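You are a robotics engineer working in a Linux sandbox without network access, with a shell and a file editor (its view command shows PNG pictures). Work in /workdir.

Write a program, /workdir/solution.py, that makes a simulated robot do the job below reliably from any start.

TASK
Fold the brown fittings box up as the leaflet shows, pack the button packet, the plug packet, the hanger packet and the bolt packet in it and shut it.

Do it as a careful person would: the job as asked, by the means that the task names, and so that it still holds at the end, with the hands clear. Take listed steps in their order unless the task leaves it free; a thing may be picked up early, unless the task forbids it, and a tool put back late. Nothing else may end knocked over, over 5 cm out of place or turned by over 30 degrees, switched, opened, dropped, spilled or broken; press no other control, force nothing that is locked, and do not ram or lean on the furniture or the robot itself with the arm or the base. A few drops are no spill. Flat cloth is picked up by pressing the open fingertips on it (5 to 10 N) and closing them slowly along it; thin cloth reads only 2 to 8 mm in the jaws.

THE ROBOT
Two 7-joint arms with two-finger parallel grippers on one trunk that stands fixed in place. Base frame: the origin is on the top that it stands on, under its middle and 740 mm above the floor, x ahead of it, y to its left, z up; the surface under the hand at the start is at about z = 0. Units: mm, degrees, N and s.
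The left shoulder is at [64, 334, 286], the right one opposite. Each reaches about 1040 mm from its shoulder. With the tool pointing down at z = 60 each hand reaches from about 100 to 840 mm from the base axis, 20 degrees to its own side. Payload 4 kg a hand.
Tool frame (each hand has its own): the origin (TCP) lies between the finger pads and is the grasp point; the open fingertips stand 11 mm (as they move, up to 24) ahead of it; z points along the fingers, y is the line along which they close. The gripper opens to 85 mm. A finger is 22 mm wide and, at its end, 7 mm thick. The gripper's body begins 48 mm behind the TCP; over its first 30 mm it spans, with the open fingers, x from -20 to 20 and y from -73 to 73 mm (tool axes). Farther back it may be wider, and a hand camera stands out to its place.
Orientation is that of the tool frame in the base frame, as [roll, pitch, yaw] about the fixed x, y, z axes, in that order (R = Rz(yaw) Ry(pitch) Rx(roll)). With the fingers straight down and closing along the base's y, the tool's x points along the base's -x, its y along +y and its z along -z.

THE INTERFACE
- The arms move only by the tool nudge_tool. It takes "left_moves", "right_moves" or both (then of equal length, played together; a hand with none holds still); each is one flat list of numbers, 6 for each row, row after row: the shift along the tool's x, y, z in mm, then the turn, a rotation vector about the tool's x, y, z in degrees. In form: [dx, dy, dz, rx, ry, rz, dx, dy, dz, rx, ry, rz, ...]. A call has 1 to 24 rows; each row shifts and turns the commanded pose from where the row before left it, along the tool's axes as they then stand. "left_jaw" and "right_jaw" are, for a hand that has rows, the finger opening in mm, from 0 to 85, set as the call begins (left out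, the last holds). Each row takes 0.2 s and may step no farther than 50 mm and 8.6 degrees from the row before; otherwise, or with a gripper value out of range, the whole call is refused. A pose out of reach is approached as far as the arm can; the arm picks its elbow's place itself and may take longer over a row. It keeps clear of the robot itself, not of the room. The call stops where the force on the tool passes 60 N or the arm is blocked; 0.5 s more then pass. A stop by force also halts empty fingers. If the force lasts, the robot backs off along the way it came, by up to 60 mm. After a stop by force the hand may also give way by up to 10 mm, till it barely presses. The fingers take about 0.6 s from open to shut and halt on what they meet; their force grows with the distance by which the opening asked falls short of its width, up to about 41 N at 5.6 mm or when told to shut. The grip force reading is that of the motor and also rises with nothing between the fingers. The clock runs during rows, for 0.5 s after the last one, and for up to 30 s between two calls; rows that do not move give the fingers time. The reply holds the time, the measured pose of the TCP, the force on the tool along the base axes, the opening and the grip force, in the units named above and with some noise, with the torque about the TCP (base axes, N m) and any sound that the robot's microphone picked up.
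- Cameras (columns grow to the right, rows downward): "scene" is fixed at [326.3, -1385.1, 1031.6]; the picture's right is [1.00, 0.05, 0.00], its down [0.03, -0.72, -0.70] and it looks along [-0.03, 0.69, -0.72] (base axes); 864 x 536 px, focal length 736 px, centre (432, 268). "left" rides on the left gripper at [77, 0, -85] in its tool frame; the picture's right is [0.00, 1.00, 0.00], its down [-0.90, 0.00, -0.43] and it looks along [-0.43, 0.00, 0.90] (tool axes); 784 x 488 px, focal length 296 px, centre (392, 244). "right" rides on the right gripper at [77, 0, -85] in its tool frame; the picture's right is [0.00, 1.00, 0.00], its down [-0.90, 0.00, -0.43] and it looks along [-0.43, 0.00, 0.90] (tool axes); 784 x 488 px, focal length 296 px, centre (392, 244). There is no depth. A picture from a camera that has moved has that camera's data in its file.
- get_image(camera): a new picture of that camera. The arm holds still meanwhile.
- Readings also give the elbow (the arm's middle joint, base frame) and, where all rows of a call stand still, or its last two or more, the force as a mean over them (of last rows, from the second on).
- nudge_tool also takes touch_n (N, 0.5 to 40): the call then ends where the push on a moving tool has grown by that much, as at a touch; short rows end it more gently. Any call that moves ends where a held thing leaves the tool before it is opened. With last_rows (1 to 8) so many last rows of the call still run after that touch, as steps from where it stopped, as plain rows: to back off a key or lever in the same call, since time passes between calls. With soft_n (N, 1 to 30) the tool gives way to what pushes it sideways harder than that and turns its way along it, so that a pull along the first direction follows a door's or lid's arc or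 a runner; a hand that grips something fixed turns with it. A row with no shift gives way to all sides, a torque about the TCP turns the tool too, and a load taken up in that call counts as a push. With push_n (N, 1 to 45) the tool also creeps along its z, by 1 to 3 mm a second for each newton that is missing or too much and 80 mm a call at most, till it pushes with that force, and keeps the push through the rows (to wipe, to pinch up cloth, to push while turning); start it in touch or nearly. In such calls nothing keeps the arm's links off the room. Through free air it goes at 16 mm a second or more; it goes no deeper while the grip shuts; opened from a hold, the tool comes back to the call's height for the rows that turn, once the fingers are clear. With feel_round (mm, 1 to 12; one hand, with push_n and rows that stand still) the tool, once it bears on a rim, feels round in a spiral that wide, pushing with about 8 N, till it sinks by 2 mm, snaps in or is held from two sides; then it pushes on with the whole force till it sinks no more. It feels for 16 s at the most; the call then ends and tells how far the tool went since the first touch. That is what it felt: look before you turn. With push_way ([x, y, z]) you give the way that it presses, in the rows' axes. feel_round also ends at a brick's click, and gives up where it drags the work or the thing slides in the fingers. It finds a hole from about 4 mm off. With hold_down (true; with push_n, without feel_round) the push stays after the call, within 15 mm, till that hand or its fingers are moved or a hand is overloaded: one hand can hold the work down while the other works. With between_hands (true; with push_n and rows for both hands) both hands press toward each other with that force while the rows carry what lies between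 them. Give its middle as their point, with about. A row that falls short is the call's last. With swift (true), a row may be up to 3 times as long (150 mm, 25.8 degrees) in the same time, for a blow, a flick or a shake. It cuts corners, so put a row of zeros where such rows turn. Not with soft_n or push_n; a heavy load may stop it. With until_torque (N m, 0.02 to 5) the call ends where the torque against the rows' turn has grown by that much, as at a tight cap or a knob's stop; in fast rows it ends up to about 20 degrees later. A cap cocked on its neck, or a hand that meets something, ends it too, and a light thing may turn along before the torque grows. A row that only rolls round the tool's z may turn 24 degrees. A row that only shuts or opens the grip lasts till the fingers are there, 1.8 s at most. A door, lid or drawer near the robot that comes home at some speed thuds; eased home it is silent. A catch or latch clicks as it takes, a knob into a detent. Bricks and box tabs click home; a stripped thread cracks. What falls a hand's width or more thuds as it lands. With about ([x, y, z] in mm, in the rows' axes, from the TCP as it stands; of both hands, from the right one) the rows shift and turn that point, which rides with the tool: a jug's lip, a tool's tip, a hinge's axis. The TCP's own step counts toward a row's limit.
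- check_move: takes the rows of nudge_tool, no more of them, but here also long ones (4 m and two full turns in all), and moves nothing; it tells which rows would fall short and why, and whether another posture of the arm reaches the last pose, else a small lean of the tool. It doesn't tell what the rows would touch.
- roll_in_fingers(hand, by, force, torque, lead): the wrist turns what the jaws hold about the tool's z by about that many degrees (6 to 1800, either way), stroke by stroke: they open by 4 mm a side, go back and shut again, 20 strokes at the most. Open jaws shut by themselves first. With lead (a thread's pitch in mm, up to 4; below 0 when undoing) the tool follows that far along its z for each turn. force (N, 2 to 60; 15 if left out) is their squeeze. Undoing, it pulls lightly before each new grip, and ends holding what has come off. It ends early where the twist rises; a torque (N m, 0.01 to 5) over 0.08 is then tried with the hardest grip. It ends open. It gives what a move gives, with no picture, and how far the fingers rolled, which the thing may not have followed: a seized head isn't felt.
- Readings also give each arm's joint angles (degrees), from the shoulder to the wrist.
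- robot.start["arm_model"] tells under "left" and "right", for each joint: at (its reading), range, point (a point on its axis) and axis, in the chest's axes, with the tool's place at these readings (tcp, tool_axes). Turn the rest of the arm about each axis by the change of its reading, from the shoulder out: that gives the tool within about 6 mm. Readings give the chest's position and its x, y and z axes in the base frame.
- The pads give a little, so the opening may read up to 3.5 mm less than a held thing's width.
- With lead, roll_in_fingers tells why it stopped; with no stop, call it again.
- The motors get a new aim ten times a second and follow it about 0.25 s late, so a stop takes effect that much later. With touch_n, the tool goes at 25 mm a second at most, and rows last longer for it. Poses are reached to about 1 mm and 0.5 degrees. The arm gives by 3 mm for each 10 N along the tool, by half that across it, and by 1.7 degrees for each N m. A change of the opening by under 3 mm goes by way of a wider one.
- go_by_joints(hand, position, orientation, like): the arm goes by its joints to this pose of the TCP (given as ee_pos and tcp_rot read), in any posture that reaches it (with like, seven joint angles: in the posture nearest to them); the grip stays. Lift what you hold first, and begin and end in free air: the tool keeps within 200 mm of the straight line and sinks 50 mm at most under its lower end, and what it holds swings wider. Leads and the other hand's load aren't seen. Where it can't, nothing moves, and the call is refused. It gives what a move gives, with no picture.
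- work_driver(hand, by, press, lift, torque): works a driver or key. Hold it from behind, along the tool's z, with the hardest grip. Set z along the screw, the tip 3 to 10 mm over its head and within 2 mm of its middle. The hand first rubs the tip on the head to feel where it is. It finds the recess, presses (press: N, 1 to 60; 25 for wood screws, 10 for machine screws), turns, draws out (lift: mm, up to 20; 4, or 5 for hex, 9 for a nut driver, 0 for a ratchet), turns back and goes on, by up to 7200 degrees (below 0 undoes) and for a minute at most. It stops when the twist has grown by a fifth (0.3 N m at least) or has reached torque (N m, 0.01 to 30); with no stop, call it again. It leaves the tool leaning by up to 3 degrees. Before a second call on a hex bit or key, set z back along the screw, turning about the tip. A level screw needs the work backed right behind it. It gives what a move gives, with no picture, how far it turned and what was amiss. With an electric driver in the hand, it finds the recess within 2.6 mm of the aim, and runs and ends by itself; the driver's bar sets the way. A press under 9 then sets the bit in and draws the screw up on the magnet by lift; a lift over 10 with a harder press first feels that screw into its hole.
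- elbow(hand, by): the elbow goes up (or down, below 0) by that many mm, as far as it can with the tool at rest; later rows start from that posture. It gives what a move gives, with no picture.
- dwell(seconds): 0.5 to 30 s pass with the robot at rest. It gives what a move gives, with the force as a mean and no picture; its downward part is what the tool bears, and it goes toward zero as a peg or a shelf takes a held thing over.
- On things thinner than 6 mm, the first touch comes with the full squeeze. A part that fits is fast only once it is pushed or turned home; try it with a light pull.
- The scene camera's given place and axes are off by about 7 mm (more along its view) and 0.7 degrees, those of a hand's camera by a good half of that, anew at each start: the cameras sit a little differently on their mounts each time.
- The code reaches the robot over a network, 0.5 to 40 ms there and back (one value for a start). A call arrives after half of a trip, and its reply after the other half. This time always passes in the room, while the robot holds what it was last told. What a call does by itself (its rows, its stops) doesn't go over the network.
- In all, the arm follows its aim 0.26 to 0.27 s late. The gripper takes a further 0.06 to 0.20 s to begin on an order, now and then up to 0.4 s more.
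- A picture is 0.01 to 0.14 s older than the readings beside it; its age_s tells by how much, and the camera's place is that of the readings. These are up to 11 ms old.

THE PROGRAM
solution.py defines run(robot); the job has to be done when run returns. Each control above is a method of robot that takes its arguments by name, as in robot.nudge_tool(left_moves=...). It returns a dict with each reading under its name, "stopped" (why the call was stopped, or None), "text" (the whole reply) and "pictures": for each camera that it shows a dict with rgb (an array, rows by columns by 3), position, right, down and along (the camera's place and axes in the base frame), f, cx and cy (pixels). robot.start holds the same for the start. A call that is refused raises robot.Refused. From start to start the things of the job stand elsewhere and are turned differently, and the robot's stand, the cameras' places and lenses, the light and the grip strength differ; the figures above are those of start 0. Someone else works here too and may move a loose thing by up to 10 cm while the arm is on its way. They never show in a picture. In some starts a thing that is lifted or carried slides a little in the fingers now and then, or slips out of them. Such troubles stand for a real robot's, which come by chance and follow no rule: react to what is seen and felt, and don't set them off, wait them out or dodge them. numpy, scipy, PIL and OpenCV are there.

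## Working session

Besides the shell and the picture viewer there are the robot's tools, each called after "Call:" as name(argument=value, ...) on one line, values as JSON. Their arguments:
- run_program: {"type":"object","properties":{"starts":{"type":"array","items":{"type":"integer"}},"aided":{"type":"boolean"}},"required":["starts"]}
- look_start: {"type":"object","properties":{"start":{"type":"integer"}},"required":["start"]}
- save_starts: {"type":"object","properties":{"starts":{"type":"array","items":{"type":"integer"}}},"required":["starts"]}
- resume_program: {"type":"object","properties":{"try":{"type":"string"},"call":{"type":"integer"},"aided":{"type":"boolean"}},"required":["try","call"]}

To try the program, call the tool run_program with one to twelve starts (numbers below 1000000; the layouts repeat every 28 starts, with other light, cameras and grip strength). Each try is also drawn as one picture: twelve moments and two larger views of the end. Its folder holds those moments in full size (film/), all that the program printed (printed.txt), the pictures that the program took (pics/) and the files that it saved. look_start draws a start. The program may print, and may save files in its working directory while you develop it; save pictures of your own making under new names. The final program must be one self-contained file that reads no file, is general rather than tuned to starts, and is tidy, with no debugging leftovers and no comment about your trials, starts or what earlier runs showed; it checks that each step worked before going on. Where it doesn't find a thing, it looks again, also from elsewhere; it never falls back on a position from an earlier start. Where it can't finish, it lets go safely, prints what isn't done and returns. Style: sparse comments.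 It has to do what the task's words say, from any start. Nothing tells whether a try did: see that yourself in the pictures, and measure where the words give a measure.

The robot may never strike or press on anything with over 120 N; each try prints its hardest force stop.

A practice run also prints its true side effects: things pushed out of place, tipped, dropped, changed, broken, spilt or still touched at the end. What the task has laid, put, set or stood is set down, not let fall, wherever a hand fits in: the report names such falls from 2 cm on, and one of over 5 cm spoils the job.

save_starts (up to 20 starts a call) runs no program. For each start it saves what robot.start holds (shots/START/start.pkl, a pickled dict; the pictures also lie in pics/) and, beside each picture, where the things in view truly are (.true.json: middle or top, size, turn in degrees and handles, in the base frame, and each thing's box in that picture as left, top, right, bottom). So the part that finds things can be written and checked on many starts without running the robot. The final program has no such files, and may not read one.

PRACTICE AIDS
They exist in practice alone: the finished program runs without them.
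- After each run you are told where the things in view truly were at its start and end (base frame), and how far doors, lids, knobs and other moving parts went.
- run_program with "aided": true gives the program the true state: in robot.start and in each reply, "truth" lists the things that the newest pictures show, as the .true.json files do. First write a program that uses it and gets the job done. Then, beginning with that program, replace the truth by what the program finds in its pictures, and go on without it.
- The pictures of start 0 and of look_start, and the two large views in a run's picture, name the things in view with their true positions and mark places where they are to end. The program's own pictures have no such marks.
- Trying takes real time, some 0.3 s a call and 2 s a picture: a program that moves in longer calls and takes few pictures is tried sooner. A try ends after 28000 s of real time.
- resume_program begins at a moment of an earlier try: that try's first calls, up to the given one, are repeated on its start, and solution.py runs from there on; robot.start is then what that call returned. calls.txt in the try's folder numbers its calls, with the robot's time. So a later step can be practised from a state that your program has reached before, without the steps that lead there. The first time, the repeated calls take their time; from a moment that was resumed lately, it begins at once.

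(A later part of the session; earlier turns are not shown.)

Call:
run_program(starts=[0,1,2,3,12,15,24,27], aided=true)

```text
start 0: the program ran to its end; ended at 328 s after 169 calls; force stops 0; side effects: none; picture: runs/055_start0/film.png
truly, at the start (base frame, mm): brown fittings box middle [217.0, -437.0, 2.0], turned 53.0 degrees; button packet middle [585.0, -492.0, 10.0], turned 41.0 degrees; brown fittings box inside top [215.0, -436.0, 3.0], turned 53.0 degrees; plug packet middle [488.0, -420.0, 9.0], turned 123.0 degrees; hanger packet middle [540.0, -742.0, 9.0], turned 122.0 degrees; bolt packet middle [510.0, -569.0, 9.0], turned 84.0 degrees; box leaflet middle [493.0, -165.0, 133.0], turned -45.0 degrees; brown fittings box inner wall middle [351.0, -537.0, 2.0], turned to -0.0 degrees (shut 90.0, open 0.0); brown fittings box wall top middle [327.0, -519.0, 2.0], turned to -0.0 degrees (shut 90.0, open 0.0); brown fittings box front wall middle [303.0, -501.0, 2.0], turned to -0.0 degrees (shut 90.0, open 0.0); brown fittings box right front ear middle [370.0, -410.0, 2.0], turned to -0.0 degrees (shut 90.0, open 0.0); brown fittings box left front ear middle [235.0, -592.0, 2.0], turned to -0.0 degrees (shut 90.0, open 0.0); brown fittings box right side middle [284.0, -346.0, 2.0], turned to -0.0 degrees (shut 90.0, open 0.0); brown fittings box right back ear middle [198.0, -282.0, 2.0], turned to 0.0 degrees (shut 90.0, open 0.0); brown fittings box left side middle [149.0, -527.0, 2.0], turned to -0.0 degrees (shut 90.0, open 0.0)
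truly, at the end (base frame, mm): brown fittings box middle [344.0, -493.0, 2.0], turned 55.0 degrees; button packet middle [659.0, -500.0, 10.0], turned 0.0 degrees; brown fittings box inside top [342.0, -492.0, 3.0], turned 55.0 degrees; plug packet middle [721.0, -400.0, 9.0], turned 0.0 degrees; hanger packet middle [540.0, -742.0, 9.0], turned 122.0 degrees; bolt packet middle [660.0, -620.0, 9.0], turned 0.0 degrees; brown fittings box back wall middle [255.0, -432.0, 2.0], turned to 0.0 degrees (shut 90.0, open 0.0); brown fittings box left back ear middle [191.0, -525.0, 2.0], turned to 0.1 degrees (shut 90.0, open 0.0); brown fittings box left side middle [280.0, -586.0, 2.0], turned to 0.1 degrees (shut 90.0, open 0.0); brown fittings box right back ear middle [319.0, -339.0, 2.0], turned to 0.1 degrees (shut 90.0, open 0.0); brown fittings box right side middle [408.0, -400.0, 2.0], turned to 1.0 degrees (shut 90.0, open 0.0); brown fittings box lid middle [170.0, -373.0, 2.0], turned to -0.0 degrees (shut 90.0, open 0.0); brown fittings box front wall middle [433.0, -554.0, 2.0], turned to 0.0 degrees (shut 90.0, open 0.0); brown fittings box left lid wing middle [109.0, -456.0, 2.0], turned to 0.0 degrees (shut 90.0, open 0.0); brown fittings box right lid wing middle [225.0, -287.0, 2.0], turned to 0.0 degrees (shut 90.0, open 0.0); brown fittings box left front ear middle [368.0, -647.0, 2.0], turned to 0.1 degrees (shut 90.0, open 0.0)
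truly, parts that move: brown fittings box inner wall turns from 90 (shut) to 0 (open) degrees: -0 at the start, -0 to 0.2 on the way, 0.2 at the end; brown fittings box wall top turns from 90 (shut) to 0 (open) degrees: -0 at the start, -0.1 to 0.4 on the way, 0.4 at the end; brown fittings box front wall turns from 90 (shut) to 0 (open) degrees: -0 at the start, -0.1 to 0.1 on the way, 0 at the end; brown fittings box right front ear turns from 90 (shut) to 0 (open) degrees: -0 at the start, -0 to 0.1 on the way, 0.1 at the end; brown fittings box left front ear turns from 90 (shut) to 0 (open) degrees: -0 at the start, -0 to 0.1 on the way, 0.1 at the end; brown fittings box right side turns from 90 (shut) to 0 (open) degrees: -0 at the start, -0 to 1.2 on the way, 1 at the end; brown fittings box right back ear turns from 90 (shut) to 0 (open) degrees: 0 at the start, 0 to 0.1 on the way, 0.1 at the end; brown fittings box left side turns from 90 (shut) to 0 (open) degrees: -0 at the start, -0 to 0.1 on the way, 0.1 at the end
Trying again: stopped in row 3 (left hand): the arm was blocked (hand on something outside); the commanded pose is now the measured one
Trying again: the card's edge slipped off the finger

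start 1: the program ran to its end; ended at 370 s after 199 calls; force stops 0; side effects: none; picture: runs/055_start1/film.png
truly, at the start (base frame, mm): brown fittings box middle [261.0, -428.0, 2.0], turned 51.0 degrees; button packet middle [563.0, -404.0, 10.0], turned 124.0 degrees; brown fittings box inside top [260.0, -427.0, 3.0], turned 51.0 degrees; plug packet middle [559.0, -575.0, 9.0], turned -81.0 degrees; hanger packet middle [557.0, -719.0, 9.0], turned -14.0 degrees; bolt packet middle [378.0, -666.0, 9.0], turned 11.0 degrees; box leaflet middle [355.0, -84.0, 133.0], turned -41.0 degrees; brown fittings box inner wall middle [391.0, -534.0, 2.0], turned to -0.0 degrees (shut 90.0, open 0.0); brown fittings box wall top middle [368.0, -516.0, 2.0], turned to -0.0 degrees (shut 90.0, open 0.0); brown fittings box front wall middle [345.0, -497.0, 2.0], turned to -0.0 degrees (shut 90.0, open 0.0); brown fittings box left front ear middle [273.0, -584.0, 2.0], turned to -0.0 degrees (shut 90.0, open 0.0); brown fittings box right front ear middle [416.0, -409.0, 2.0], turned to -0.0 degrees (shut 90.0, open 0.0); brown fittings box right back ear middle [249.0, -273.0, 2.0], turned to 0.0 degrees (shut 90.0, open 0.0); brown fittings box right lid wing middle [160.0, -213.0, 2.0], turned to 0.0 degrees (shut 90.0, open 0.0); brown fittings box right side middle [333.0, -341.0, 2.0], turned to -0.0 degrees (shut 90.0, open 0.0); brown fittings box left side middle [189.0, -516.0, 2.0], turned to -0.0 degrees (shut 90.0, open 0.0)
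truly, at the end (base frame, mm): brown fittings box middle [348.0, -483.0, 2.0], turned 52.0 degrees; button packet middle [663.0, -420.0, 10.0], turned 0.0 degrees; brown fittings box inside top [346.0, -482.0, 3.0], turned 52.0 degrees; plug packet middle [681.0, -580.0, 9.0], turned -180.0 degrees; hanger packet middle [557.0, -719.0, 9.0], turned -14.0 degrees; bolt packet middle [660.0, -300.0, 9.0], turned 0.0 degrees; brown fittings box back wall middle [262.0, -416.0, 2.0], turned to 0.0 degrees (shut 90.0, open 0.0); brown fittings box left back ear middle [193.0, -506.0, 2.0], turned to 0.2 degrees (shut 90.0, open 0.0); brown fittings box left side middle [278.0, -572.0, 2.0], turned to 0.2 degrees (shut 90.0, open 0.0); brown fittings box right back ear middle [332.0, -327.0, 2.0], turned to 0.0 degrees (shut 90.0, open 0.0); brown fittings box right side middle [417.0, -393.0, 2.0], turned to 1.0 degrees (shut 90.0, open 0.0); brown fittings box lid middle [180.0, -353.0, 2.0], turned to -0.0 degrees (shut 90.0, open 0.0); brown fittings box front wall middle [433.0, -549.0, 2.0], turned to 0.0 degrees (shut 90.0, open 0.0); brown fittings box left lid wing middle [115.0, -433.0, 2.0], turned to 0.0 degrees (shut 90.0, open 0.0); brown fittings box right lid wing middle [240.0, -270.0, 2.0], turned to 0.1 degrees (shut 90.0, open 0.0); brown fittings box left front ear middle [364.0, -638.0, 2.0], turned to 0.0 degrees (shut 90.0, open 0.0)
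truly, parts that move: brown fittings box inner wall turns from 90 (shut) to 0 (open) degrees: -0 at the start, -0 to -0 on the way, -0 at the end; brown fittings box wall top turns from 90 (shut) to 0 (open) degrees: -0 at the start, -0 to 0.3 on the way, 0.3 at the end; brown fittings box front wall turns from 90 (shut) to 0 (open) degrees: -0 at the start, -0 to -0 on the way, 0 at the end; brown fittings box left front ear turns from 90 (shut) to 0 (open) degrees: -0 at the start, -0 to -0 on the way, 0 at the end; brown fittings box right front ear turns from 90 (shut) to 0 (open) degrees: -0 at the start, -0 to -0 on the way, 0 at the end; brown fittings box right back ear turns from 90 (shut) to 0 (open) degrees: 0 at the start, 0 to 0.1 on the way, 0 at the end; brown fittings box right lid wing turns from 90 (shut) to 0 (open) degrees: 0 at the start, 0 to 0.1 on the way, 0.1 at the end; brown fittings box right side turns from 90 (shut) to 0 (open) degrees: -0 at the start, -0 to 1 on the way, 1 at the end
Trying again: the card's edge slipped off the finger
Trying again: the card's edge slipped off the finger

start 2: the program ran to its end; ended at 279 s after 168 calls; force stops 0; side effects: none; picture: runs/055_start2/film.png
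truly, at the start (base frame, mm): brown fittings box middle [236.0, -152.0, 2.0], turned 152.0 degrees; button packet middle [270.0, 302.0, 10.0], turned -57.0 degrees; brown fittings box inside top [235.0, -154.0, 3.0], turned 152.0 degrees; plug packet middle [281.0, 190.0, 9.0], turned 1.0 degrees; hanger packet middle [172.0, 316.0, 9.0], turned -15.0 degrees; bolt packet middle [109.0, 144.0, 9.0], turned 80.0 degrees; brown fittings box left front ear middle [387.0, -111.0, 2.0], turned to -0.0 degrees (shut 90.0, open 0.0); brown fittings box inner wall middle [316.0, -5.0, 2.0], turned to -0.0 degrees (shut 90.0, open 0.0); brown fittings box wall top middle [302.0, -31.0, 2.0], turned to -0.0 degrees (shut 90.0, open 0.0); brown fittings box front wall middle [288.0, -57.0, 2.0], turned to -0.0 degrees (shut 90.0, open 0.0); brown fittings box left side middle [336.0, -206.0, 2.0], turned to -0.0 degrees (shut 90.0, open 0.0); brown fittings box right front ear middle [188.0, -4.0, 2.0], turned to -0.0 degrees (shut 90.0, open 0.0); brown fittings box right side middle [137.0, -98.0, 2.0], turned to -0.0 degrees (shut 90.0, open 0.0); brown fittings box left back ear middle [284.0, -301.0, 2.0], turned to 0.0 degrees (shut 90.0, open 0.0); brown fittings box back wall middle [185.0, -247.0, 2.0], turned to -0.0 degrees (shut 90.0, open 0.0); brown fittings box right back ear middle [86.0, -193.0, 2.0], turned to 0.0 degrees (shut 90.0, open 0.0)
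truly, at the end (base frame, mm): brown fittings box middle [281.0, -173.0, 2.0], turned 152.0 degrees; button packet middle [270.0, 302.0, 10.0], turned -57.0 degrees; brown fittings box inside top [280.0, -175.0, 3.0], turned 152.0 degrees; plug packet middle [281.0, 190.0, 9.0], turned 1.0 degrees; hanger packet middle [172.0, 316.0, 9.0], turned -15.0 degrees; bolt packet middle [109.0, 144.0, 9.0], turned 80.0 degrees; brown fittings box right side middle [181.0, -120.0, 2.0], turned to 1.0 degrees (shut 90.0, open 0.0); brown fittings box front wall middle [331.0, -78.0, 2.0], turned to 0.0 degrees (shut 90.0, open 0.0); brown fittings box right back ear middle [131.0, -216.0, 2.0], turned to 0.0 degrees (shut 90.0, open 0.0); brown fittings box wall top middle [345.0, -51.0, 2.0], turned to -0.0 degrees (shut 90.0, open 0.0); brown fittings box left side middle [381.0, -226.0, 2.0], turned to 0.1 degrees (shut 90.0, open 0.0); brown fittings box left front ear middle [431.0, -131.0, 2.0], turned to 0.1 degrees (shut 90.0, open 0.0); brown fittings box inner wall middle [359.0, -25.0, 2.0], turned to -0.0 degrees (shut 90.0, open 0.0); brown fittings box right front ear middle [231.0, -25.0, 2.0], turned to 0.0 degrees (shut 90.0, open 0.0); brown fittings box back wall middle [230.0, -269.0, 2.0], turned to 0.0 degrees (shut 90.0, open 0.0); brown fittings box left back ear middle [330.0, -321.0, 2.0], turned to 0.0 degrees (shut 90.0, open 0.0)
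truly, parts that move: brown fittings box left front ear turns from 90 (shut) to 0 (open) degrees: -0 at the start, -0 to 0.1 on the way, 0.1 at the end; brown fittings box inner wall turns from 90 (shut) to 0 (open) degrees: -0 at the start, -0 to -0 on the way, -0 at the end; brown fittings box wall top turns from 90 (shut) to 0 (open) degrees: -0 at the start, -0 to -0 on the way, -0 at the end; brown fittings box front wall turns from 90 (shut) to 0 (open) degrees: -0 at the start, -0 to -0 on the way, 0 at the end; brown fittings box left side turns from 90 (shut) to 0 (open) degrees: -0 at the start, -0 to 0.1 on the way, 0.1 at the end; brown fittings box right front ear turns from 90 (shut) to 0 (open) degrees: -0 at the start, -0 to -0 on the way, 0 at the end; brown fittings box right side turns from 90 (shut) to 0 (open) degrees: -0 at the start, -0 to 1.2 on the way, 1 at the end; brown fittings box left back ear turns from 90 (shut) to 0 (open) degrees: 0 at the start, 0 to 0 on the way, 0 at the end
Trying again: the card's edge slipped off the finger
Trying again: the card's edge slipped off the finger

start 3: the program ran to its end; ended at 356 s after 193 calls; force stops 0; side effects: none; picture: runs/055_start3/film.png
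truly, at the start (base frame, mm): brown fittings box middle [154.0, -134.0, 2.0], turned -175.0 degrees; button packet middle [244.0, 314.0, 10.0], turned -127.0 degrees; brown fittings box inside top [154.0, -136.0, 3.0], turned -175.0 degrees; plug packet middle [23.0, 110.0, 9.0], turned 16.0 degrees; hanger packet middle [185.0, 173.0, 9.0], turned -147.0 degrees; bolt packet middle [80.0, 187.0, 9.0], turned -4.0 degrees; brown fittings box left front ear middle [258.0, -17.0, 2.0], turned to -0.0 degrees (shut 90.0, open 0.0); brown fittings box left side middle [267.0, -125.0, 2.0], turned to -0.0 degrees (shut 90.0, open 0.0); brown fittings box wall top middle [143.0, 4.0, 2.0], turned to -0.0 degrees (shut 90.0, open 0.0); brown fittings box front wall middle [145.0, -26.0, 2.0], turned to -0.0 degrees (shut 90.0, open 0.0); brown fittings box inner wall middle [140.0, 33.0, 2.0], turned to -0.0 degrees (shut 90.0, open 0.0); brown fittings box left back ear middle [276.0, -232.0, 2.0], turned to 0.0 degrees (shut 90.0, open 0.0); brown fittings box back wall middle [163.0, -242.0, 2.0], turned to -0.0 degrees (shut 90.0, open 0.0)
truly, at the end (base frame, mm): brown fittings box middle [105.0, -149.0, 2.0], turned -171.0 degrees; button packet middle [244.0, 314.0, 10.0], turned -127.0 degrees; brown fittings box inside top [105.0, -151.0, 3.0], turned -171.0 degrees; plug packet middle [-200.0, -580.0, 9.0], turned -120.0 degrees; hanger packet middle [185.0, 173.0, 9.0], turned -147.0 degrees; bolt packet middle [80.0, 187.0, 9.0], turned -4.0 degrees; brown fittings box left side middle [217.0, -131.0, 2.0], turned to 1.0 degrees (shut 90.0, open 0.0); brown fittings box left front ear middle [199.0, -24.0, 2.0], turned to 0.0 degrees (shut 90.0,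 open 0.0); brown fittings box back wall middle [123.0, -256.0, 2.0], turned to 0.0 degrees (shut 90.0, open 0.0); brown fittings box right side middle [-7.0, -168.0, 2.0], turned to 0.1 degrees (shut 90.0, open 0.0); brown fittings box front wall middle [87.0, -42.0, 2.0], turned to 0.0 degrees (shut 90.0, open 0.0); brown fittings box right back ear middle [11.0, -274.0, 2.0], turned to 0.1 degrees (shut 90.0, open 0.0); brown fittings box left back ear middle [234.0, -237.0, 2.0], turned to 0.1 degrees (shut 90.0, open 0.0); brown fittings box wall top middle [82.0, -13.0, 2.0], turned to 0.0 degrees (shut 90.0, open 0.0); brown fittings box right front ear middle [-24.0, -62.0, 2.0], turned to -0.0 degrees (shut 90.0, open 0.0); brown fittings box inner wall middle [77.0, 16.0, 2.0], turned to -0.0 degrees (shut 90.0, open 0.0)
truly, parts that move: brown fittings box left front ear turns from 90 (shut) to 0 (open) degrees: -0 at the start, -0 to -0 on the way, 0 at the end; brown fittings box left side turns from 90 (shut) to 0 (open) degrees: -0 at the start, -0 to 1.3 on the way, 1 at the end; brown fittings box wall top turns from 90 (shut) to 0 (open) degrees: -0 at the start, -0 to -0 on the way, 0 at the end; brown fittings box front wall turns from 90 (shut) to 0 (open) degrees: -0 at the start, -0 to -0 on the way, 0 at the end; brown fittings box inner wall turns from 90 (shut) to 0 (open) degrees: -0 at the start, -0 to -0 on the way, -0 at the end; brown fittings box left back ear turns from 90 (shut) to 0 (open) degrees: 0 at the start, 0 to 0.1 on the way, 0.1 at the end; brown fittings box back wall turns from 90 (shut) to 0 (open) degrees: -0 at the start, -0 to 0.1 on the way, 0 at the end; brown fittings box right front ear turns from 90 (shut) to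 0 (open) degrees: -0 at the start, -0 to -0 on the way, -0 at the end
Trying again: the card's edge slipped off the finger
Trying again: the card's edge slipped off the finger

start 12: the program ran to its end; ended at 317 s after 207 calls; force stops 0; side effects: none; picture: runs/055_start12/film.png
truly, at the start (base frame, mm): brown fittings box middle [239.0, -396.0, 2.0], turned 56.0 degrees; button packet middle [519.0, -648.0, 10.0], turned 167.0 degrees; plug packet middle [516.0, -516.0, 9.0], turned 142.0 degrees; hanger packet middle [645.0, -544.0, 9.0], turned -87.0 degrees; bolt packet middle [380.0, -697.0, 9.0], turned 44.0 degrees; box leaflet middle [471.0, -169.0, 133.0], turned -47.0 degrees; brown fittings box inner wall middle [379.0, -489.0, 2.0], turned to -0.0 degrees (shut 90.0, open 0.0); brown fittings box wall top middle [354.0, -473.0, 2.0], turned to -0.0 degrees (shut 90.0, open 0.0); brown fittings box left front ear middle [266.0, -550.0, 2.0], turned to -0.0 degrees (shut 90.0, open 0.0); brown fittings box right side middle [302.0, -302.0, 2.0], turned to -0.0 degrees (shut 90.0, open 0.0); brown fittings box front wall middle [329.0, -456.0, 2.0], turned to -0.0 degrees (shut 90.0, open 0.0); brown fittings box right front ear middle [391.0, -362.0, 2.0], turned to -0.0 degrees (shut 90.0, open 0.0); brown fittings box right back ear middle [212.0, -243.0, 2.0], turned to 0.0 degrees (shut 90.0, open 0.0); brown fittings box left side middle [176.0, -490.0, 2.0], turned to -0.0 degrees (shut 90.0, open 0.0); brown fittings box right lid wing middle [117.0, -192.0, 2.0], turned to 0.0 degrees (shut 90.0, open 0.0)
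truly, at the end (base frame, mm): brown fittings box middle [214.0, -439.0, 2.0], turned 60.0 degrees; brown fittings box inside top [212.0, -439.0, 3.0], turned 60.0 degrees; plug packet middle [680.0, -441.0, 9.0], turned 61.0 degrees; bolt packet middle [380.0, -697.0, 9.0], turned 44.0 degrees; brown fittings box right side middle [271.0, -342.0, 2.0], turned to 0.8 degrees (shut 90.0, open 0.0); brown fittings box front wall middle [307.0, -494.0, 2.0], turned to 0.0 degrees (shut 90.0, open 0.0); brown fittings box wall top middle [333.0, -509.0, 2.0], turned to 0.0 degrees (shut 90.0, open 0.0); brown fittings box right back ear middle [178.0, -287.0, 2.0], turned to 0.0 degrees (shut 90.0, open 0.0); brown fittings box left side middle [157.0, -537.0, 2.0], turned to 0.0 degrees (shut 90.0, open 0.0); brown fittings box left front ear middle [249.0, -591.0, 2.0], turned to 0.0 degrees (shut 90.0, open 0.0); brown fittings box inner wall middle [358.0, -524.0, 2.0], turned to -0.0 degrees (shut 90.0, open 0.0); brown fittings box right front ear middle [364.0, -396.0, 2.0], turned to 0.0 degrees (shut 90.0, open 0.0); brown fittings box back wall middle [121.0, -385.0, 2.0], turned to -0.0 degrees (shut 90.0, open 0.0); brown fittings box left back ear middle [64.0, -482.0, 2.0], turned to 0.0 degrees (shut 90.0, open 0.0); brown fittings box right lid wing middle [81.0, -242.0, 2.0], turned to 0.0 degrees (shut 90.0, open 0.0); box leaflet middle [471.0, -169.0, 133.0], turned -47.0 degrees
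truly, parts that move: brown fittings box inner wall turns from 90 (shut) to 0 (open) degrees: -0 at the start, -0 to -0 on the way, -0 at the end; brown fittings box wall top turns from 90 (shut) to 0 (open) degrees: -0 at the start, -0 to -0 on the way, 0 at the end; brown fittings box left front ear turns from 90 (shut) to 0 (open) degrees: -0 at the start, -0 to -0 on the way, 0 at the end; brown fittings box right side turns from 90 (shut) to 0 (open) degrees: -0 at the start, -0 to 1.3 on the way, 0.8 at the end; brown fittings box front wall turns from 90 (shut) to 0 (open) degrees: -0 at the start, -0 to 0.1 on the way, 0 at the end; brown fittings box right front ear turns from 90 (shut) to 0 (open) degrees: -0 at the start, -0 to -0 on the way, 0 at the end; brown fittings box right back ear turns from 90 (shut) to 0 (open) degrees: 0 at the start, 0 to 0 on the way, 0 at the end; brown fittings box left side turns from 90 (shut) to 0 (open) degrees: -0 at the start, -0 to 0.1 on the way, 0 at the end
Trying again: the card's edge slipped off the finger
Trying again: the card's edge slipped off the finger

start 15: the program ran to its end; ended at 578 s after 299 calls; force stops 0; side effects: none; picture: runs/055_start15/film.png
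truly, at the start (base frame, mm): brown fittings box middle [81.0, 162.0, 2.0], turned 4.0 degrees; button packet middle [130.0, -134.0, 10.0], turned -22.0 degrees; brown fittings box inside top [81.0, 163.0, 3.0], turned 4.0 degrees; plug packet middle [142.0, -226.0, 9.0], turned -152.0 degrees; hanger packet middle [244.0, -11.0, 9.0], turned -105.0 degrees; bolt packet middle [7.0, -166.0, 9.0], turned -39.0 degrees; box leaflet middle [478.0, 220.0, 133.0], turned -80.0 degrees
truly, at the end (base frame, mm): brown fittings box middle [185.0, -80.0, 2.0], turned 7.0 degrees; button packet middle [379.0, 519.0, 10.0], turned -120.0 degrees; brown fittings box inside top [185.0, -78.0, 3.0], turned 7.0 degrees; plug packet middle [500.0, 560.0, 9.0], turned -120.0 degrees; hanger packet middle [300.0, 600.0, 9.0], turned -180.0 degrees; bolt packet middle [199.0, 660.0, 9.0], turned 180.0 degrees; brown fittings box right side middle [298.0, -66.0, 2.0], turned to 1.0 degrees (shut 90.0, open 0.0); brown fittings box front wall middle [198.0, -187.0, 2.0], turned to 0.0 degrees (shut 90.0, open 0.0); brown fittings box right back ear middle [285.0, 40.0, 2.0], turned to 0.2 degrees (shut 90.0, open 0.0); brown fittings box wall top middle [202.0, -217.0, 2.0], turned to -0.0 degrees (shut 90.0, open 0.0); brown fittings box left side middle [73.0, -93.0, 2.0], turned to 0.3 degrees (shut 90.0, open 0.0); brown fittings box left front ear middle [86.0, -200.0, 2.0], turned to 0.0 degrees (shut 90.0, open 0.0); brown fittings box inner wall middle [205.0, -246.0, 2.0], turned to -0.0 degrees (shut 90.0, open 0.0); brown fittings box right front ear middle [310.0, -173.0, 2.0], turned to 0.1 degrees (shut 90.0, open 0.0); brown fittings box back wall middle [173.0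, 28.0, 2.0], turned to 0.0 degrees (shut 90.0, open 0.0); brown fittings box left back ear middle [61.0, 14.0, 2.0], turned to 0.1 degrees (shut 90.0, open 0.0)
truly, parts that move: brown fittings box right front ear turns from 90 (shut) to 0 (open) degrees: -0 at the start, -0 to 0.1 on the way, 0.1 at the end; brown fittings box right side turns from 90 (shut) to 0 (open) degrees: -0 at the start, -0 to 1.3 on the way, 1 at the end; brown fittings box inner wall turns from 90 (shut) to 0 (open) degrees: -0 at the start, -0 to -0 on the way, -0 at the end; brown fittings box wall top turns from 90 (shut) to 0 (open) degrees: -0 at the start, -0 to -0 on the way, -0 at the end; brown fittings box front wall turns from 90 (shut) to 0 (open) degrees: -0 at the start, -0 to 0.1 on the way, 0 at the end; brown fittings box left front ear turns from 90 (shut) to 0 (open) degrees: -0 at the start, -0 to -0 on the way, 0 at the end; brown fittings box left side turns from 90 (shut) to 0 (open) degrees: -0 at the start, -0 to 0.4 on the way, 0.3 at the end; brown fittings box back wall turns from 90 (shut) to 0 (open) degrees: -0 at the start, -0 to 0.2 on the way, 0 at the end
Trying again: the card's edge slipped off the finger
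Trying again: the card's edge slipped off the finger

start 24: the program ran to its end; ended at 550 s after 275 calls; force stops 0; side effects: none; picture: runs/055_start24/film.png
truly, at the start (base frame, mm): brown fittings box middle [69.0, 176.0, 2.0], turned 1.0 degrees; button packet middle [214.0, -253.0, 10.0], turned 64.0 degrees; plug packet middle [248.0, -18.0, 9.0], turned -79.0 degrees; hanger packet middle [81.0, -183.0, 9.0], turned 139.0 degrees; bolt packet middle [92.0, -77.0, 9.0], turned -150.0 degrees; box leaflet middle [410.0, 151.0, 133.0], turned -87.0 degrees; brown fittings box right side middle [182.0, 177.0, 2.0], turned to -0.0 degrees (shut 90.0, open 0.0); brown fittings box right back ear middle [181.0, 285.0, 2.0], turned to 0.0 degrees (shut 90.0, open 0.0); brown fittings box right front ear middle [183.0, 70.0, 2.0], turned to -0.0 degrees (shut 90.0, open 0.0)
truly, at the end (base frame, mm): brown fittings box middle [71.0, 124.0, 2.0], turned 0.0 degrees; button packet middle [214.0, -253.0, 10.0], turned 64.0 degrees; brown fittings box inside top [71.0, 125.0, 3.0], turned 0.0 degrees; plug packet middle [400.0, 479.0, 9.0], turned -120.0 degrees; hanger packet middle [81.0, -183.0, 9.0], turned 139.0 degrees; bolt packet middle [319.0, 581.0, 9.0], turned -120.0 degrees; brown fittings box right side middle [184.0, 124.0, 2.0], turned to 1.0 degrees (shut 90.0, open 0.0); brown fittings box back wall middle [71.0, 232.0, 2.0], turned to 0.0 degrees (shut 90.0, open 0.0); brown fittings box right front ear middle [184.0, 16.0, 2.0], turned to -0.0 degrees (shut 90.0, open 0.0); brown fittings box left side middle [-42.0, 124.0, 2.0], turned to 0.1 degrees (shut 90.0, open 0.0); brown fittings box left back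 ear middle [-42.0, 231.0, 2.0], turned to 0.1 degrees (shut 90.0, open 0.0); brown fittings box right back ear middle [184.0, 231.0, 2.0], turned to 0.1 degrees (shut 90.0, open 0.0); box leaflet middle [410.0, 151.0, 133.0], turned -87.0 degrees; brown fittings box front wall middle [71.0, 15.0, 2.0], turned to 0.0 degrees (shut 90.0, open 0.0); brown fittings box lid middle [71.0, 335.0, 2.0], turned to -0.0 degrees (shut 90.0, open 0.0); brown fittings box wall top middle [71.0, -15.0, 2.0], turned to 0.0 degrees (shut 90.0, open 0.0)
truly, parts that move: brown fittings box right side turns from 90 (shut) to 0 (open) degrees: -0 at the start, -0 to 1 on the way, 1 at the end; brown fittings box right back ear turns from 90 (shut) to 0 (open) degrees: 0 at the start, 0 to 0.1 on the way, 0.1 at the end; brown fittings box right front ear turns from 90 (shut) to 0 (open) degrees: -0 at the start, -0 to -0 on the way, -0 at the end; brown fittings box inner wall turns from 90 (shut) to 0 (open) degrees: -0 at the start, -0 to -0 on the way, -0 at the end; brown fittings box wall top turns from 90 (shut) to 0 (open) degrees: -0 at the start, -0 to -0 on the way, 0 at the end; brown fittings box front wall turns from 90 (shut) to 0 (open) degrees: -0 at the start, -0 to 0.1 on the way, 0 at the end; brown fittings box left front ear turns from 90 (shut) to 0 (open) degrees: -0 at the start, -0 to -0 on the way, 0 at the end; brown fittings box left side turns from 90 (shut) to 0 (open) degrees: -0 at the start, -0 to 0.1 on the way, 0.1 at the end
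Trying again: the card's edge slipped off the finger
Trying again: the card's edge slipped off the finger

start 27: the program ran to its end; ended at 270 s after 165 calls; force stops 0; side effects: none; picture: runs/055_start27/film.png
truly, at the start (base frame, mm): brown fittings box middle [234.0, 205.0, 2.0], turned -170.0 degrees; button packet middle [348.0, 463.0, 10.0], turned 152.0 degrees; brown fittings box inside top [235.0, 203.0, 3.0], turned -170.0 degrees; plug packet middle [191.0, 644.0, 9.0], turned -29.0 degrees; hanger packet middle [385.0, 687.0, 9.0], turned -126.0 degrees; bolt packet middle [236.0, 515.0, 9.0], turned -16.0 degrees; brown fittings box left lid wing middle [372.0, 11.0, 2.0], turned to 0.0 degrees (shut 90.0, open 0.0); brown fittings box left back ear middle [364.0, 118.0, 2.0], turned to 0.0 degrees (shut 90.0, open 0.0); brown fittings box lid middle [270.0, -3.0, 2.0], turned to 0.0 degrees (shut 90.0, open 0.0); brown fittings box back wall middle [253.0, 98.0, 2.0], turned to -0.0 degrees (shut 90.0, open 0.0); brown fittings box left side middle [346.0, 224.0, 2.0], turned to -0.0 degrees (shut 90.0, open 0.0); brown fittings box lid flap middle [287.0, -100.0, 2.0], turned to 0.0 degrees (shut 90.0, open 0.0); brown fittings box right lid wing middle [170.0, -24.0, 2.0], turned to 0.0 degrees (shut 90.0, open 0.0); brown fittings box right back ear middle [141.0, 80.0, 2.0], turned to 0.0 degrees (shut 90.0, open 0.0); brown fittings box left front ear middle [328.0, 330.0, 2.0], turned to -0.0 degrees (shut 90.0, open 0.0); brown fittings box right side middle [123.0, 186.0, 2.0], turned to -0.0 degrees (shut 90.0, open 0.0)
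truly, at the end (base frame, mm): brown fittings box middle [185.0, 189.0, 2.0], turned -167.0 degrees; button packet middle [348.0, 463.0, 10.0], turned 152.0 degrees; brown fittings box inside top [185.0, 188.0, 3.0], turned -167.0 degrees; plug packet middle [191.0, 644.0, 9.0], turned -29.0 degrees; hanger packet middle [385.0, 687.0, 9.0], turned -126.0 degrees; bolt packet middle [236.0, 515.0, 9.0], turned -16.0 degrees; brown fittings box left side middle [295.0, 215.0, 2.0], turned to 1.3 degrees (shut 90.0, open 0.0); brown fittings box left back ear middle [319.0, 110.0, 2.0], turned to 0.1 degrees (shut 90.0, open 0.0); brown fittings box front wall middle [160.0, 295.0, 2.0], turned to 0.0 degrees (shut 90.0, open 0.0); brown fittings box right side middle [75.0, 164.0, 2.0], turned to 0.2 degrees (shut 90.0, open 0.0); brown fittings box wall top middle [153.0, 324.0, 2.0], turned to -0.0 degrees (shut 90.0, open 0.0); brown fittings box back wall middle [209.0, 84.0, 2.0], turned to 0.0 degrees (shut 90.0, open 0.0); brown fittings box right front ear middle [50.0, 268.0, 2.0], turned to 0.0 degrees (shut 90.0, open 0.0); brown fittings box left front ear middle [270.0, 320.0, 2.0], turned to 0.0 degrees (shut 90.0, open 0.0); brown fittings box inner wall middle [147.0, 353.0, 2.0], turned to -0.0 degrees (shut 90.0, open 0.0); brown fittings box right back ear middle [99.0, 59.0, 2.0], turned to 0.1 degrees (shut 90.0, open 0.0)
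truly, parts that move: brown fittings box left lid wing turns from 90 (shut) to 0 (open) degrees: 0 at the start, 0 to 0 on the way, 0 at the end; brown fittings box left back ear turns from 90 (shut) to 0 (open) degrees: 0 at the start, 0 to 0.1 on the way, 0.1 at the end; brown fittings box lid turns from 90 (shut) to 0 (open) degrees: 0 at the start, -0.1 to 0 on the way, -0 at the end; brown fittings box back wall turns from 90 (shut) to 0 (open) degrees: -0 at the start, -0 to 0.2 on the way, 0 at the end; brown fittings box left side turns from 90 (shut) to 0 (open) degrees: -0 at the start, -0 to 1.3 on the way, 1.3 at the end; brown fittings box lid flap turns from 90 (shut) to 0 (open) degrees: 0 at the start, 0 to 0 on the way, 0 at the end; brown fittings box right lid wing turns from 90 (shut) to 0 (open) degrees: 0 at the start, 0 to 0.1 on the way, 0.1 at the end; brown fittings box right back ear turns from 90 (shut) to 0 (open) degrees: 0 at the start, 0 to 0.1 on the way, 0.1 at the end
Trying again: the card's edge slipped off the finger
Trying again: the card's edge slipped off the finger
```

```bash
cd /workdir && cut -c1-170 runs/055_start27/log.txt | head -70; grep -n -B6 -A3 "STOP" runs/055_start0/log.txt | cut -c1-200 | head -40
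```

```text
start
room 0.31 [112 193 90] 1.28 [-116 297 85]
find_box (([234 204 -170] 0.25 0.90)) doubt 0.25 share 0.90 pic9 ERR [0.5 0.5 -0.2]
packet button (1.54 [346 462 153] (66 40 20))
packet plug (1.71 [190 644 150] (64 42 18))
packet hanger (1.44 [384 687 54] (70 40 18))
packet bolt (1.29 [235 515 164] (62 36 18))
== (side -1) call 19 t 61.0 cpu 57
check_box [-0.2 0.3 0.0] doubt 0.51 share 0.92 pic11 ERR [0.6 0.2 -0.2]
  bear | tip 20 49 6 e 0 -0 3 F -1 3 6 w 0.3 box [-0.6 -0.2 0.2]
  bear | tip 20 49 5 e -0 -1 7 F 1 4 14 w 0.3 box [-0.6 -0.2 0.2]
  bear | tip 20 49 5 e -1 -3 16 F -0 6 28 w 0.3 box [-0.6 -0.2 0.2]
  bear | tip 20 49 5 e -2 -5 19 F 1 5 34 w 0.3 box [-0.6 -0.2 0.2]
  bear | tip 20 49 5 e -2 -7 21 F 0 4 37 w 0.3 box [-0.6 -0.2 0.2]
check_box [1.1 -0.1 -0.1] doubt 0.54 share 0.77 pic14 ERR [-0.4 0.5 -0.3]
  pry -0.06 8 | tip -114 -25 2 e -2 0 0 F -3 -0 2 w 41.3 box [3.5 -0.0 0.7]
  pry -0.06 11.0 | tip -112 -25 2 e -3 0 0 F -3 -0 1 w 41.3 box [5.6 0.6 0.7]
  pry -0.06 14.0 | tip -109 -25 2 e -3 0 0 F -4 -2 2 w 41.3 box [8.8 1.1 1.4]
  pry -0.06 17.0 | tip -106 -25 2 e -3 0 0 F -3 -0 1 w 41.3 box [12 2.6 1.4]
  lifted | tip -87 -25 39 e -1 -0 -1 F -1 0 0 w 40.7 box [15 3.1 2.2]
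  pry 0.14 8 | tip -112 -25 2 e -0 -0 -0 F -1 -0 3 w 40.7 box [15 3.1 2.2]
  pry 0.14 11.0 | tip -109 -26 2 e 0 -1 0 F -1 -0 3 w 41.2 box [15 3.1 2.2]
  pry 0.14 14.0 | tip -106 -25 2 e 0 -0 0 F -1 -0 4 w 40.9 box [15 3.1 2.2]
  pry 0.14 17.0 | tip -104 -25 2 e -1 -0 0 F -2 -1 4 w 41.2 box [15 3.1 2.2]
  lifted | tip -85 -26 37 e 1 -1 -3 F 0 0 -1 w 40.7 box [17 2.8 2.5]
  pry 0.14 8 | tip -112 -24 2 e -0 1 0 F -0 0 -0 w 40.7 box [17 2.8 2.5]
  pry 0.14 11.0 | tip -109 -25 2 e -0 0 0 F 0 -0 -1 w 40.7 box [17 2.8 2.5]
  pry 0.14 14.0 | tip -106 -25 2 e -0 0 0 F -1 0 -1 w 40.7 box [17 2.8 2.5]
  pry 0.14 17.0 | tip -103 -24 2 e 0 1 0 F 1 -1 0 w 40.7 box [17 2.8 2.5]
  lifted | tip -87 -24 40 e 0 1 1 F 1 0 1 w 40.7 box [17 2.8 2.5]
FAILED the card's edge slipped off the finger call 63 t 152.8 cpu 57 pry < perform < fold < advance
find_box (([218 199 -168] 0.45 0.77) ([218 199 -168] 0.45 0.77)) doubt 0.45 share 0.77 pic17 ERR [-0.2 0.5 -0.3]
packet button (1.46 [346 462 152] (66 40 20))
packet plug (1.59 [190 645 150] (64 42 18))
packet hanger (1.44 [384 687 54] (70 40 18))
packet bolt (1.29 [235 515 164] (62 36 18))
== (side -1) call 71 t 158.0 cpu 60
check_box [-0.9 -0.2 0.1] doubt 0.57 share 0.77 pic22 ERR [0.7 0.4 -0.2]
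  bear | tip 20 48 8 e -1 -0 3 F -0 1 6 w 0.3 box [-0.7 -0.4 0.2]
  bear | tip 20 48 7 e -2 -1 8 F -0 1 16 w 0.3 box [-0.7 -0.4 0.2]
  bear | tip 21 48 7 e -3 -1 16 F 1 4 32 w 0.3 box [-0.7 -0.4 0.2]
  bear | tip 21 48 7 e -4 -3 18 F -1 3 34 w 0.3 box [-0.7 -0.4 0.2]
  bear | tip 21 48 7 e -4 -4 20 F -0 3 40 w 0.3 box [-0.7 -0.4 0.2]
check_box [0.9 0.1 -0.1] doubt 0.55 share 0.74 pic25 ERR [-0.2 0.5 -0.2]
  pry -0.06 8 | tip -114 1 1 e -2 1 0 F -4 -1 2 w 41.3 box [4.5 0.6 0.2]
  pry -0.06 11.0 | tip -109 1 2 e -0 1 0 F -2 -1 0 w 41.3 box [8.9 1.8 0.5]
  pry -0.06 14.0 | tip -107 1 2 e -1 1 0 F -5 -1 1 w 41.3 box [11 2.3 1.0]
  pry -0.06 17.0 | tip -103 1 2 e -0 1 0 F -3 -0 1 w 41.3 box [16 2.3 1.1]
  lifted | tip -86 1 38 e 0 1 -1 F -1 -0 1 w 40.7 box [17 2.1 1.3]
  pry 0.04 8 | tip -113 1 2 e -1 1 0 F -2 -1 2 w 40.7 box [17 2.1 1.3]
  pry 0.04 11.0 | tip -110 0 2 e -1 0 0 F -1 -1 2 w 40.7 box [17 2.1 1.3]
  pry 0.04 14.0 | tip -107 0 2 e -1 0 0 F -2 -1 4 w 40.7 box [17 2.1 1.3]
  pry 0.04 17.0 | tip -103 1 2 e 0 1 0 F -0 -1 -0 w 40.7 box [17 2.1 1.3]
  lifted | tip -85 -1 40 e 1 -1 1 F -0 -1 0 w 40.7 box [17 2.1 1.3]
  pry -0.26 8 | tip -111 -0 2 e 0 -0 1 F 0 0 0 w 40.7 box [17 2.1 1.3]
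  pry -0.26 11.0 | tip -108 -0 2 e 1 -0 1 F -1 -1 -0 w 40.7 box [17 2.1 1.3]
  pry -0.26 14.0 | tip -106 -0 2 e -1 -0 1 F -2 -1 3 w 40.7 box [17 2.1 1.3]
  pry -0.26 17.0 | tip -102 -0 2 e 1 -0 1 F -1 -1 0 w 40.7 box [17 2.1 1.3]
  lifted | tip -86 -0 39 e 1 -0 0 F -1 -1 -0 w 40.7 box [17 2.1 1.3]
FAILED the card's edge slipped off the finger call 113 t 208.7 cpu 60 pry < perform < fold < advance
find_box (([202 192 -167] 0.48 0.78) ([202 192 -167] 0.48 0.78)) doubt 0.48 share 0.78 pic28 ERR [0.2 0.7 -0.0]
packet button (1.46 [346 462 152] (66 40 20))
packet plug (1.70 [190 644 150] (64 42 18))
packet hanger (1.44 [384 687 54] (70 40 18))
packet bolt (1.29 [235 515 164] (62 36 18))
== (side -1) call 121 t 213.9 cpu 63
check_box [-0.9 -0.2 0.1] doubt 0.59 share 0.72 pic33 ERR [1.1 0.7 0.1]
  bear | tip 20 -20 8 e -0 0 3 F -1 1 5 w 0.3 box [-1.1 -0.7 -0.1]
  bear | tip 20 -20 8 e -1 -0 8 F -2 3 14 w 0.3 box [-1.1 -0.7 -0.1]
  bear | tip 20 -20 7 e -1 -2 17 F -0 7 30 w 0.3 box [-1.1 -0.7 -0.1]
35-== (side 1) call 85 t 206.2 cpu 45
36-check_box [-0.7 -0.6 -0.1] doubt 0.68 share 0.84 pic18 ERR [-0.4 1.1 0.1]
37-  bear | tip -20 48 5 e 0 0 3 F -1 -2 2 w 0.1 box [0.4 -1.1 -0.1]
38-  bear | tip -20 48 5 e -1 -0 10 F 3 3 9 w 0.1 box [-0.4 -1.6 -0.1]
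39-  bear | tip -20 47 5 e -3 -3 21 F 3 4 19 w 0.1 box [-0.4 -1.6 -0.1]
40-  bear | tip -20 47 5 e -6 -6 29 F 1 3 24 w 0.1 box [-0.4 -1.6 -0.1]
41:STOP 98 stopped in row 3 (left hand): the arm was blocked (hand on something outside); the commanded pose is now the measured one
42-FAILED stopped in row 3 (left hand): the arm was blocked (hand on something outside); the commanded pose is now the measured one call 98 t 237.0 cpu 46 play < move < bear < perform
43-find_box (([355 -480 58] 0.53 0.86) ([355 -480 58] 0.53 0.86)) doubt 0.53 share 0.86 pic21 ERR [-0.6 0.6 0.2]
44-packet button (1.77 [661 -497 1.5] (66 40 20))
--
77-== (side 1) call 155 t 304.1 cpu 51
78-check_box [-0.8 -0.1 -0.1] doubt 0.68 share 0.83 pic37 ERR [-0.4 0.9 0.6]
79-  bear | tip -20 48 5 e 0 -0 3 F -1 0 3 w 0.1 box [0.4 -0.9 -0.6]
80-  bear | tip -21 48 5 e -1 -1 9 F 2 1 9 w 0.1 box [0.4 -0.9 -0.6]
81-  bear | tip -20 48 5 e -3 -3 20 F 2 3 19 w 0.1 box [0.4 -0.9 -0.6]
82-  bear | tip -21 48 5 e -4 -5 28 F 3 4 25 w 0.1 box [0.4 -0.9 -0.6]
83:STOP 168 stopped in row 3 (left hand): the arm was blocked (hand on something outside); the commanded pose is now the measured one
84-FAILED stopped in row 3 (left hand): the arm was blocked (hand on something outside); the commanded pose is now the measured one call 168 t 325.2 cpu 51 play < move < bear < perform
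85-END t 328.2 cpu 51
```

```bash
cd /workdir && grep -n -m14 -E "pry|lifted|bear|press|hold" runs/053_start27/log.txt | cut -c1-200; tail -30 runs/055_start27/calls.txt | cut -c1-260
```

```text
18:  hold | tip 20 47 5 e 0 0 0 F 9 12 39 w 0.0 box [-0.9 -0.3 0.1]
20:  pry -0.16 8 | tip -118 -25 2 e -6 0 1 F -9 -3 0 w 41.6 box [-0.0 -1.0 0.2]
21:  pry -0.16 9.8 | tip -118 -25 2 e -8 -0 1 F -11 -1 0 w 41.6 box [-0.0 -1.0 0.2]
22:  lifted | tip -100 -25 41 e -6 -0 2 F -9 -2 4 w 41.2 ls=48 box [-0.0 -1.0 0.2]
30:  hold | tip -20 -48 5 e 0 0 0 F 5 -5 40 w 0.4 ls=78 box [-0.4 -0.8 0.3]
32:  pry -0.26 8 | tip 117 25 2 e 5 -0 0 F 9 -1 2 w 41.8 box [-1.1 -1.2 0.2]
33:  pry -0.26 10.1 | tip 117 25 1 e 7 -0 0 F 12 0 2 w 41.7 box [-1.1 -1.2 0.2]
34:  lifted | tip 98 27 40 e 5 2 1 F 9 2 4 w 41.7 rs=47 box [-2.1 -0.2 0.5]
38:  hold | tip -20 15 5 e 0 0 0 F 4 -8 40 w 0.4 rs=74 box [-0.9 -0.1 -0.2]
44:  hold | tip 20 14 2 e 0 0 0 F 7 8 41 w 0.1 rs=74 box [-0.9 -0.8 -0.1]
50:  hold | tip -21 -15 2 e 0 0 0 F 4 14 41 w 0.1 ls=78 box [-0.6 -0.6 -0.2]
56:  hold | tip 20 -15 2 e 0 0 0 F 6 -5 40 w 0.4 rs=75 box [-0.9 -1.2 0.1]
62:  hold | tip 0 -45 2 e 0 0 0 F 8 14 40 w 0.1 ls=79 box [-0.7 -1.2 -0.0]
64:  pry -0.71 8 | tip -93 -170 2 e -8 -1 2 F -9 -1 -0 w 0.4 box [-0.4 -1.1 0.6]
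136 232.8 s get_image
137 232.9 s get_image
138 232.9 s get_image
139 233.7 s nudge_tool
140 238.1 s nudge_tool
141 239.6 s nudge_tool
142 240.8 s nudge_tool
143 241.5 s nudge_tool
144 242.2 s nudge_tool
145 242.9 s nudge_tool
146 245.0 s nudge_tool
147 246.4 s nudge_tool
148 247.4 s nudge_tool
149 248.8 s nudge_tool
150 249.9 s nudge_tool
151 250.7 s nudge_tool
152 251.4 s nudge_tool
153 252.1 s nudge_tool
154 254.2 s nudge_tool
155 255.6 s nudge_tool
156 256.5 s nudge_tool
157 258.0 s nudge_tool
158 259.1 s nudge_tool
159 259.9 s nudge_tool
160 260.6 s nudge_tool
161 261.3 s nudge_tool
162 263.4 s nudge_tool
163 264.8 s nudge_tool
164 267.3 s nudge_tool
165 270.0 s nudge_tool
```

```bash
cd /workdir && ls runs/054_start0/ | head -20; ls runs/054_start0/*.py 2>/dev/null; grep -n -A42 "^class Press" runs/054_start0/solution.py 2>/dev/null | head -70; grep -h -E "  hold|  drag" runs/054_start*/log.txt | cut -c1-140 | head -60
```

```text
calls.txt
film
film.png
fits.pkl
log.txt
pics
printed.txt
solution.py
runs/054_start0/solution.py
933:class Press:
934-    """Holds the card down with shut fingers."""
935-    jaw = 0
936-
937-    def __init__(self, spot, toward, lean, roll, force=40):
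938-        self.attitude, self.lean, self.force = pointing((0, 0, 0), toward, lean, roll), lean, force
939-        down = pose(spot + Z * (np.abs(self.attitude[2, :2]) @ (11, 6.5))) @ self.attitude
940-        self.poses = [raised(down, HOVER - spot[2]), down]
941-        # The arm is twice as soft along the tool as across it, so this way gives a push straight down.
942-        self.give = unit(-self.attitude[2, :3] * (1, 1, 2)).tolist()
943-
944-    def perform(self, arm):
945-        arm.land(self.poses[1])
946-        arm.move(rest=5, push_n=self.force, push_way=self.give, hold_down=True)
947-        arm.aim = arm.measured()
948-        note("  hold", arm=arm)
949-
950-    def release(self, arm):
951-        arm.move(raised(arm.here(), 30), rest=1)
952-        arm.aim = arm.measured()
953-        arm.move(raised(arm.here(), max(self.poses[0][2, 3] - arm.here()[2, 3], 0)))
954-
955-    def drag(self, arm, shift):
956-        arm.land(self.poses[1])
957-        arm.move(rest=4, push_n=8, push_way=self.give)
958-        arm.aim = arm.measured()
959-        arm.move(pose(shift) @ arm.here(), step=6, push_n=8, push_way=(-self.attitude[2, :3]).tolist())
960-        note("  drag", arm=arm)
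961-        arm.aim = arm.measured()
962-        self.release(arm)
963-
964-
965-class Pinch:
966-    """Holds a standing wall between the fingers."""
967-
968-    def __init__(self, name, along, skew, flip):
969-        self.jaw, self.thickness, inset = (28, 9.6, 3.5) if name == "front" else (56, CARD, 0)
970-        out = PANELS[name].out
971-        spot = crease_point(name, along) - out * inset + Z * (26 if name in WINGS else 31)
972-        upright = Pad(spot, out, flip).at(0, 0, 0, 0)
973-        down = turn(np.cross(Z, np.abs(np.cross(Z, out))), skew, spot) @ upright
974-        self.wide = pose(out * (6 if name in SIDES else 0)) @ down
975-        self.name, self.lean, self.poses = name, abs(skew), [raised(self.wide, HOVER - 31), down]
  drag | tip 47 -151 6 e -0 1 -0 F -1 3 8 w 0.3 box [37 -107 1.2]
  drag | tip 4 -151 3 e 0 0 -0 F 1 3 7 w 0.3 box [2.6 -27 -0.3]
  hold | tip -28 38 5 e 0 0 0 F 6 9 28 w 0.0 box [-7.5 -11 -0.5]
  drag | tip -17 -307 6 e 0 1 -0 F 2 4 9 w 0.0 box [-13 -158 -3.4]
  hold | tip 13 39 7 e 0 0 0 F 9 10 27 w 0.0 box [-4.5 -7.0 -0.1]
  hold | tip -29 36 5 e 0 0 0 F 7 9 27 w 0.0 ls=77 box [-7.0 -12 -0.2]
```

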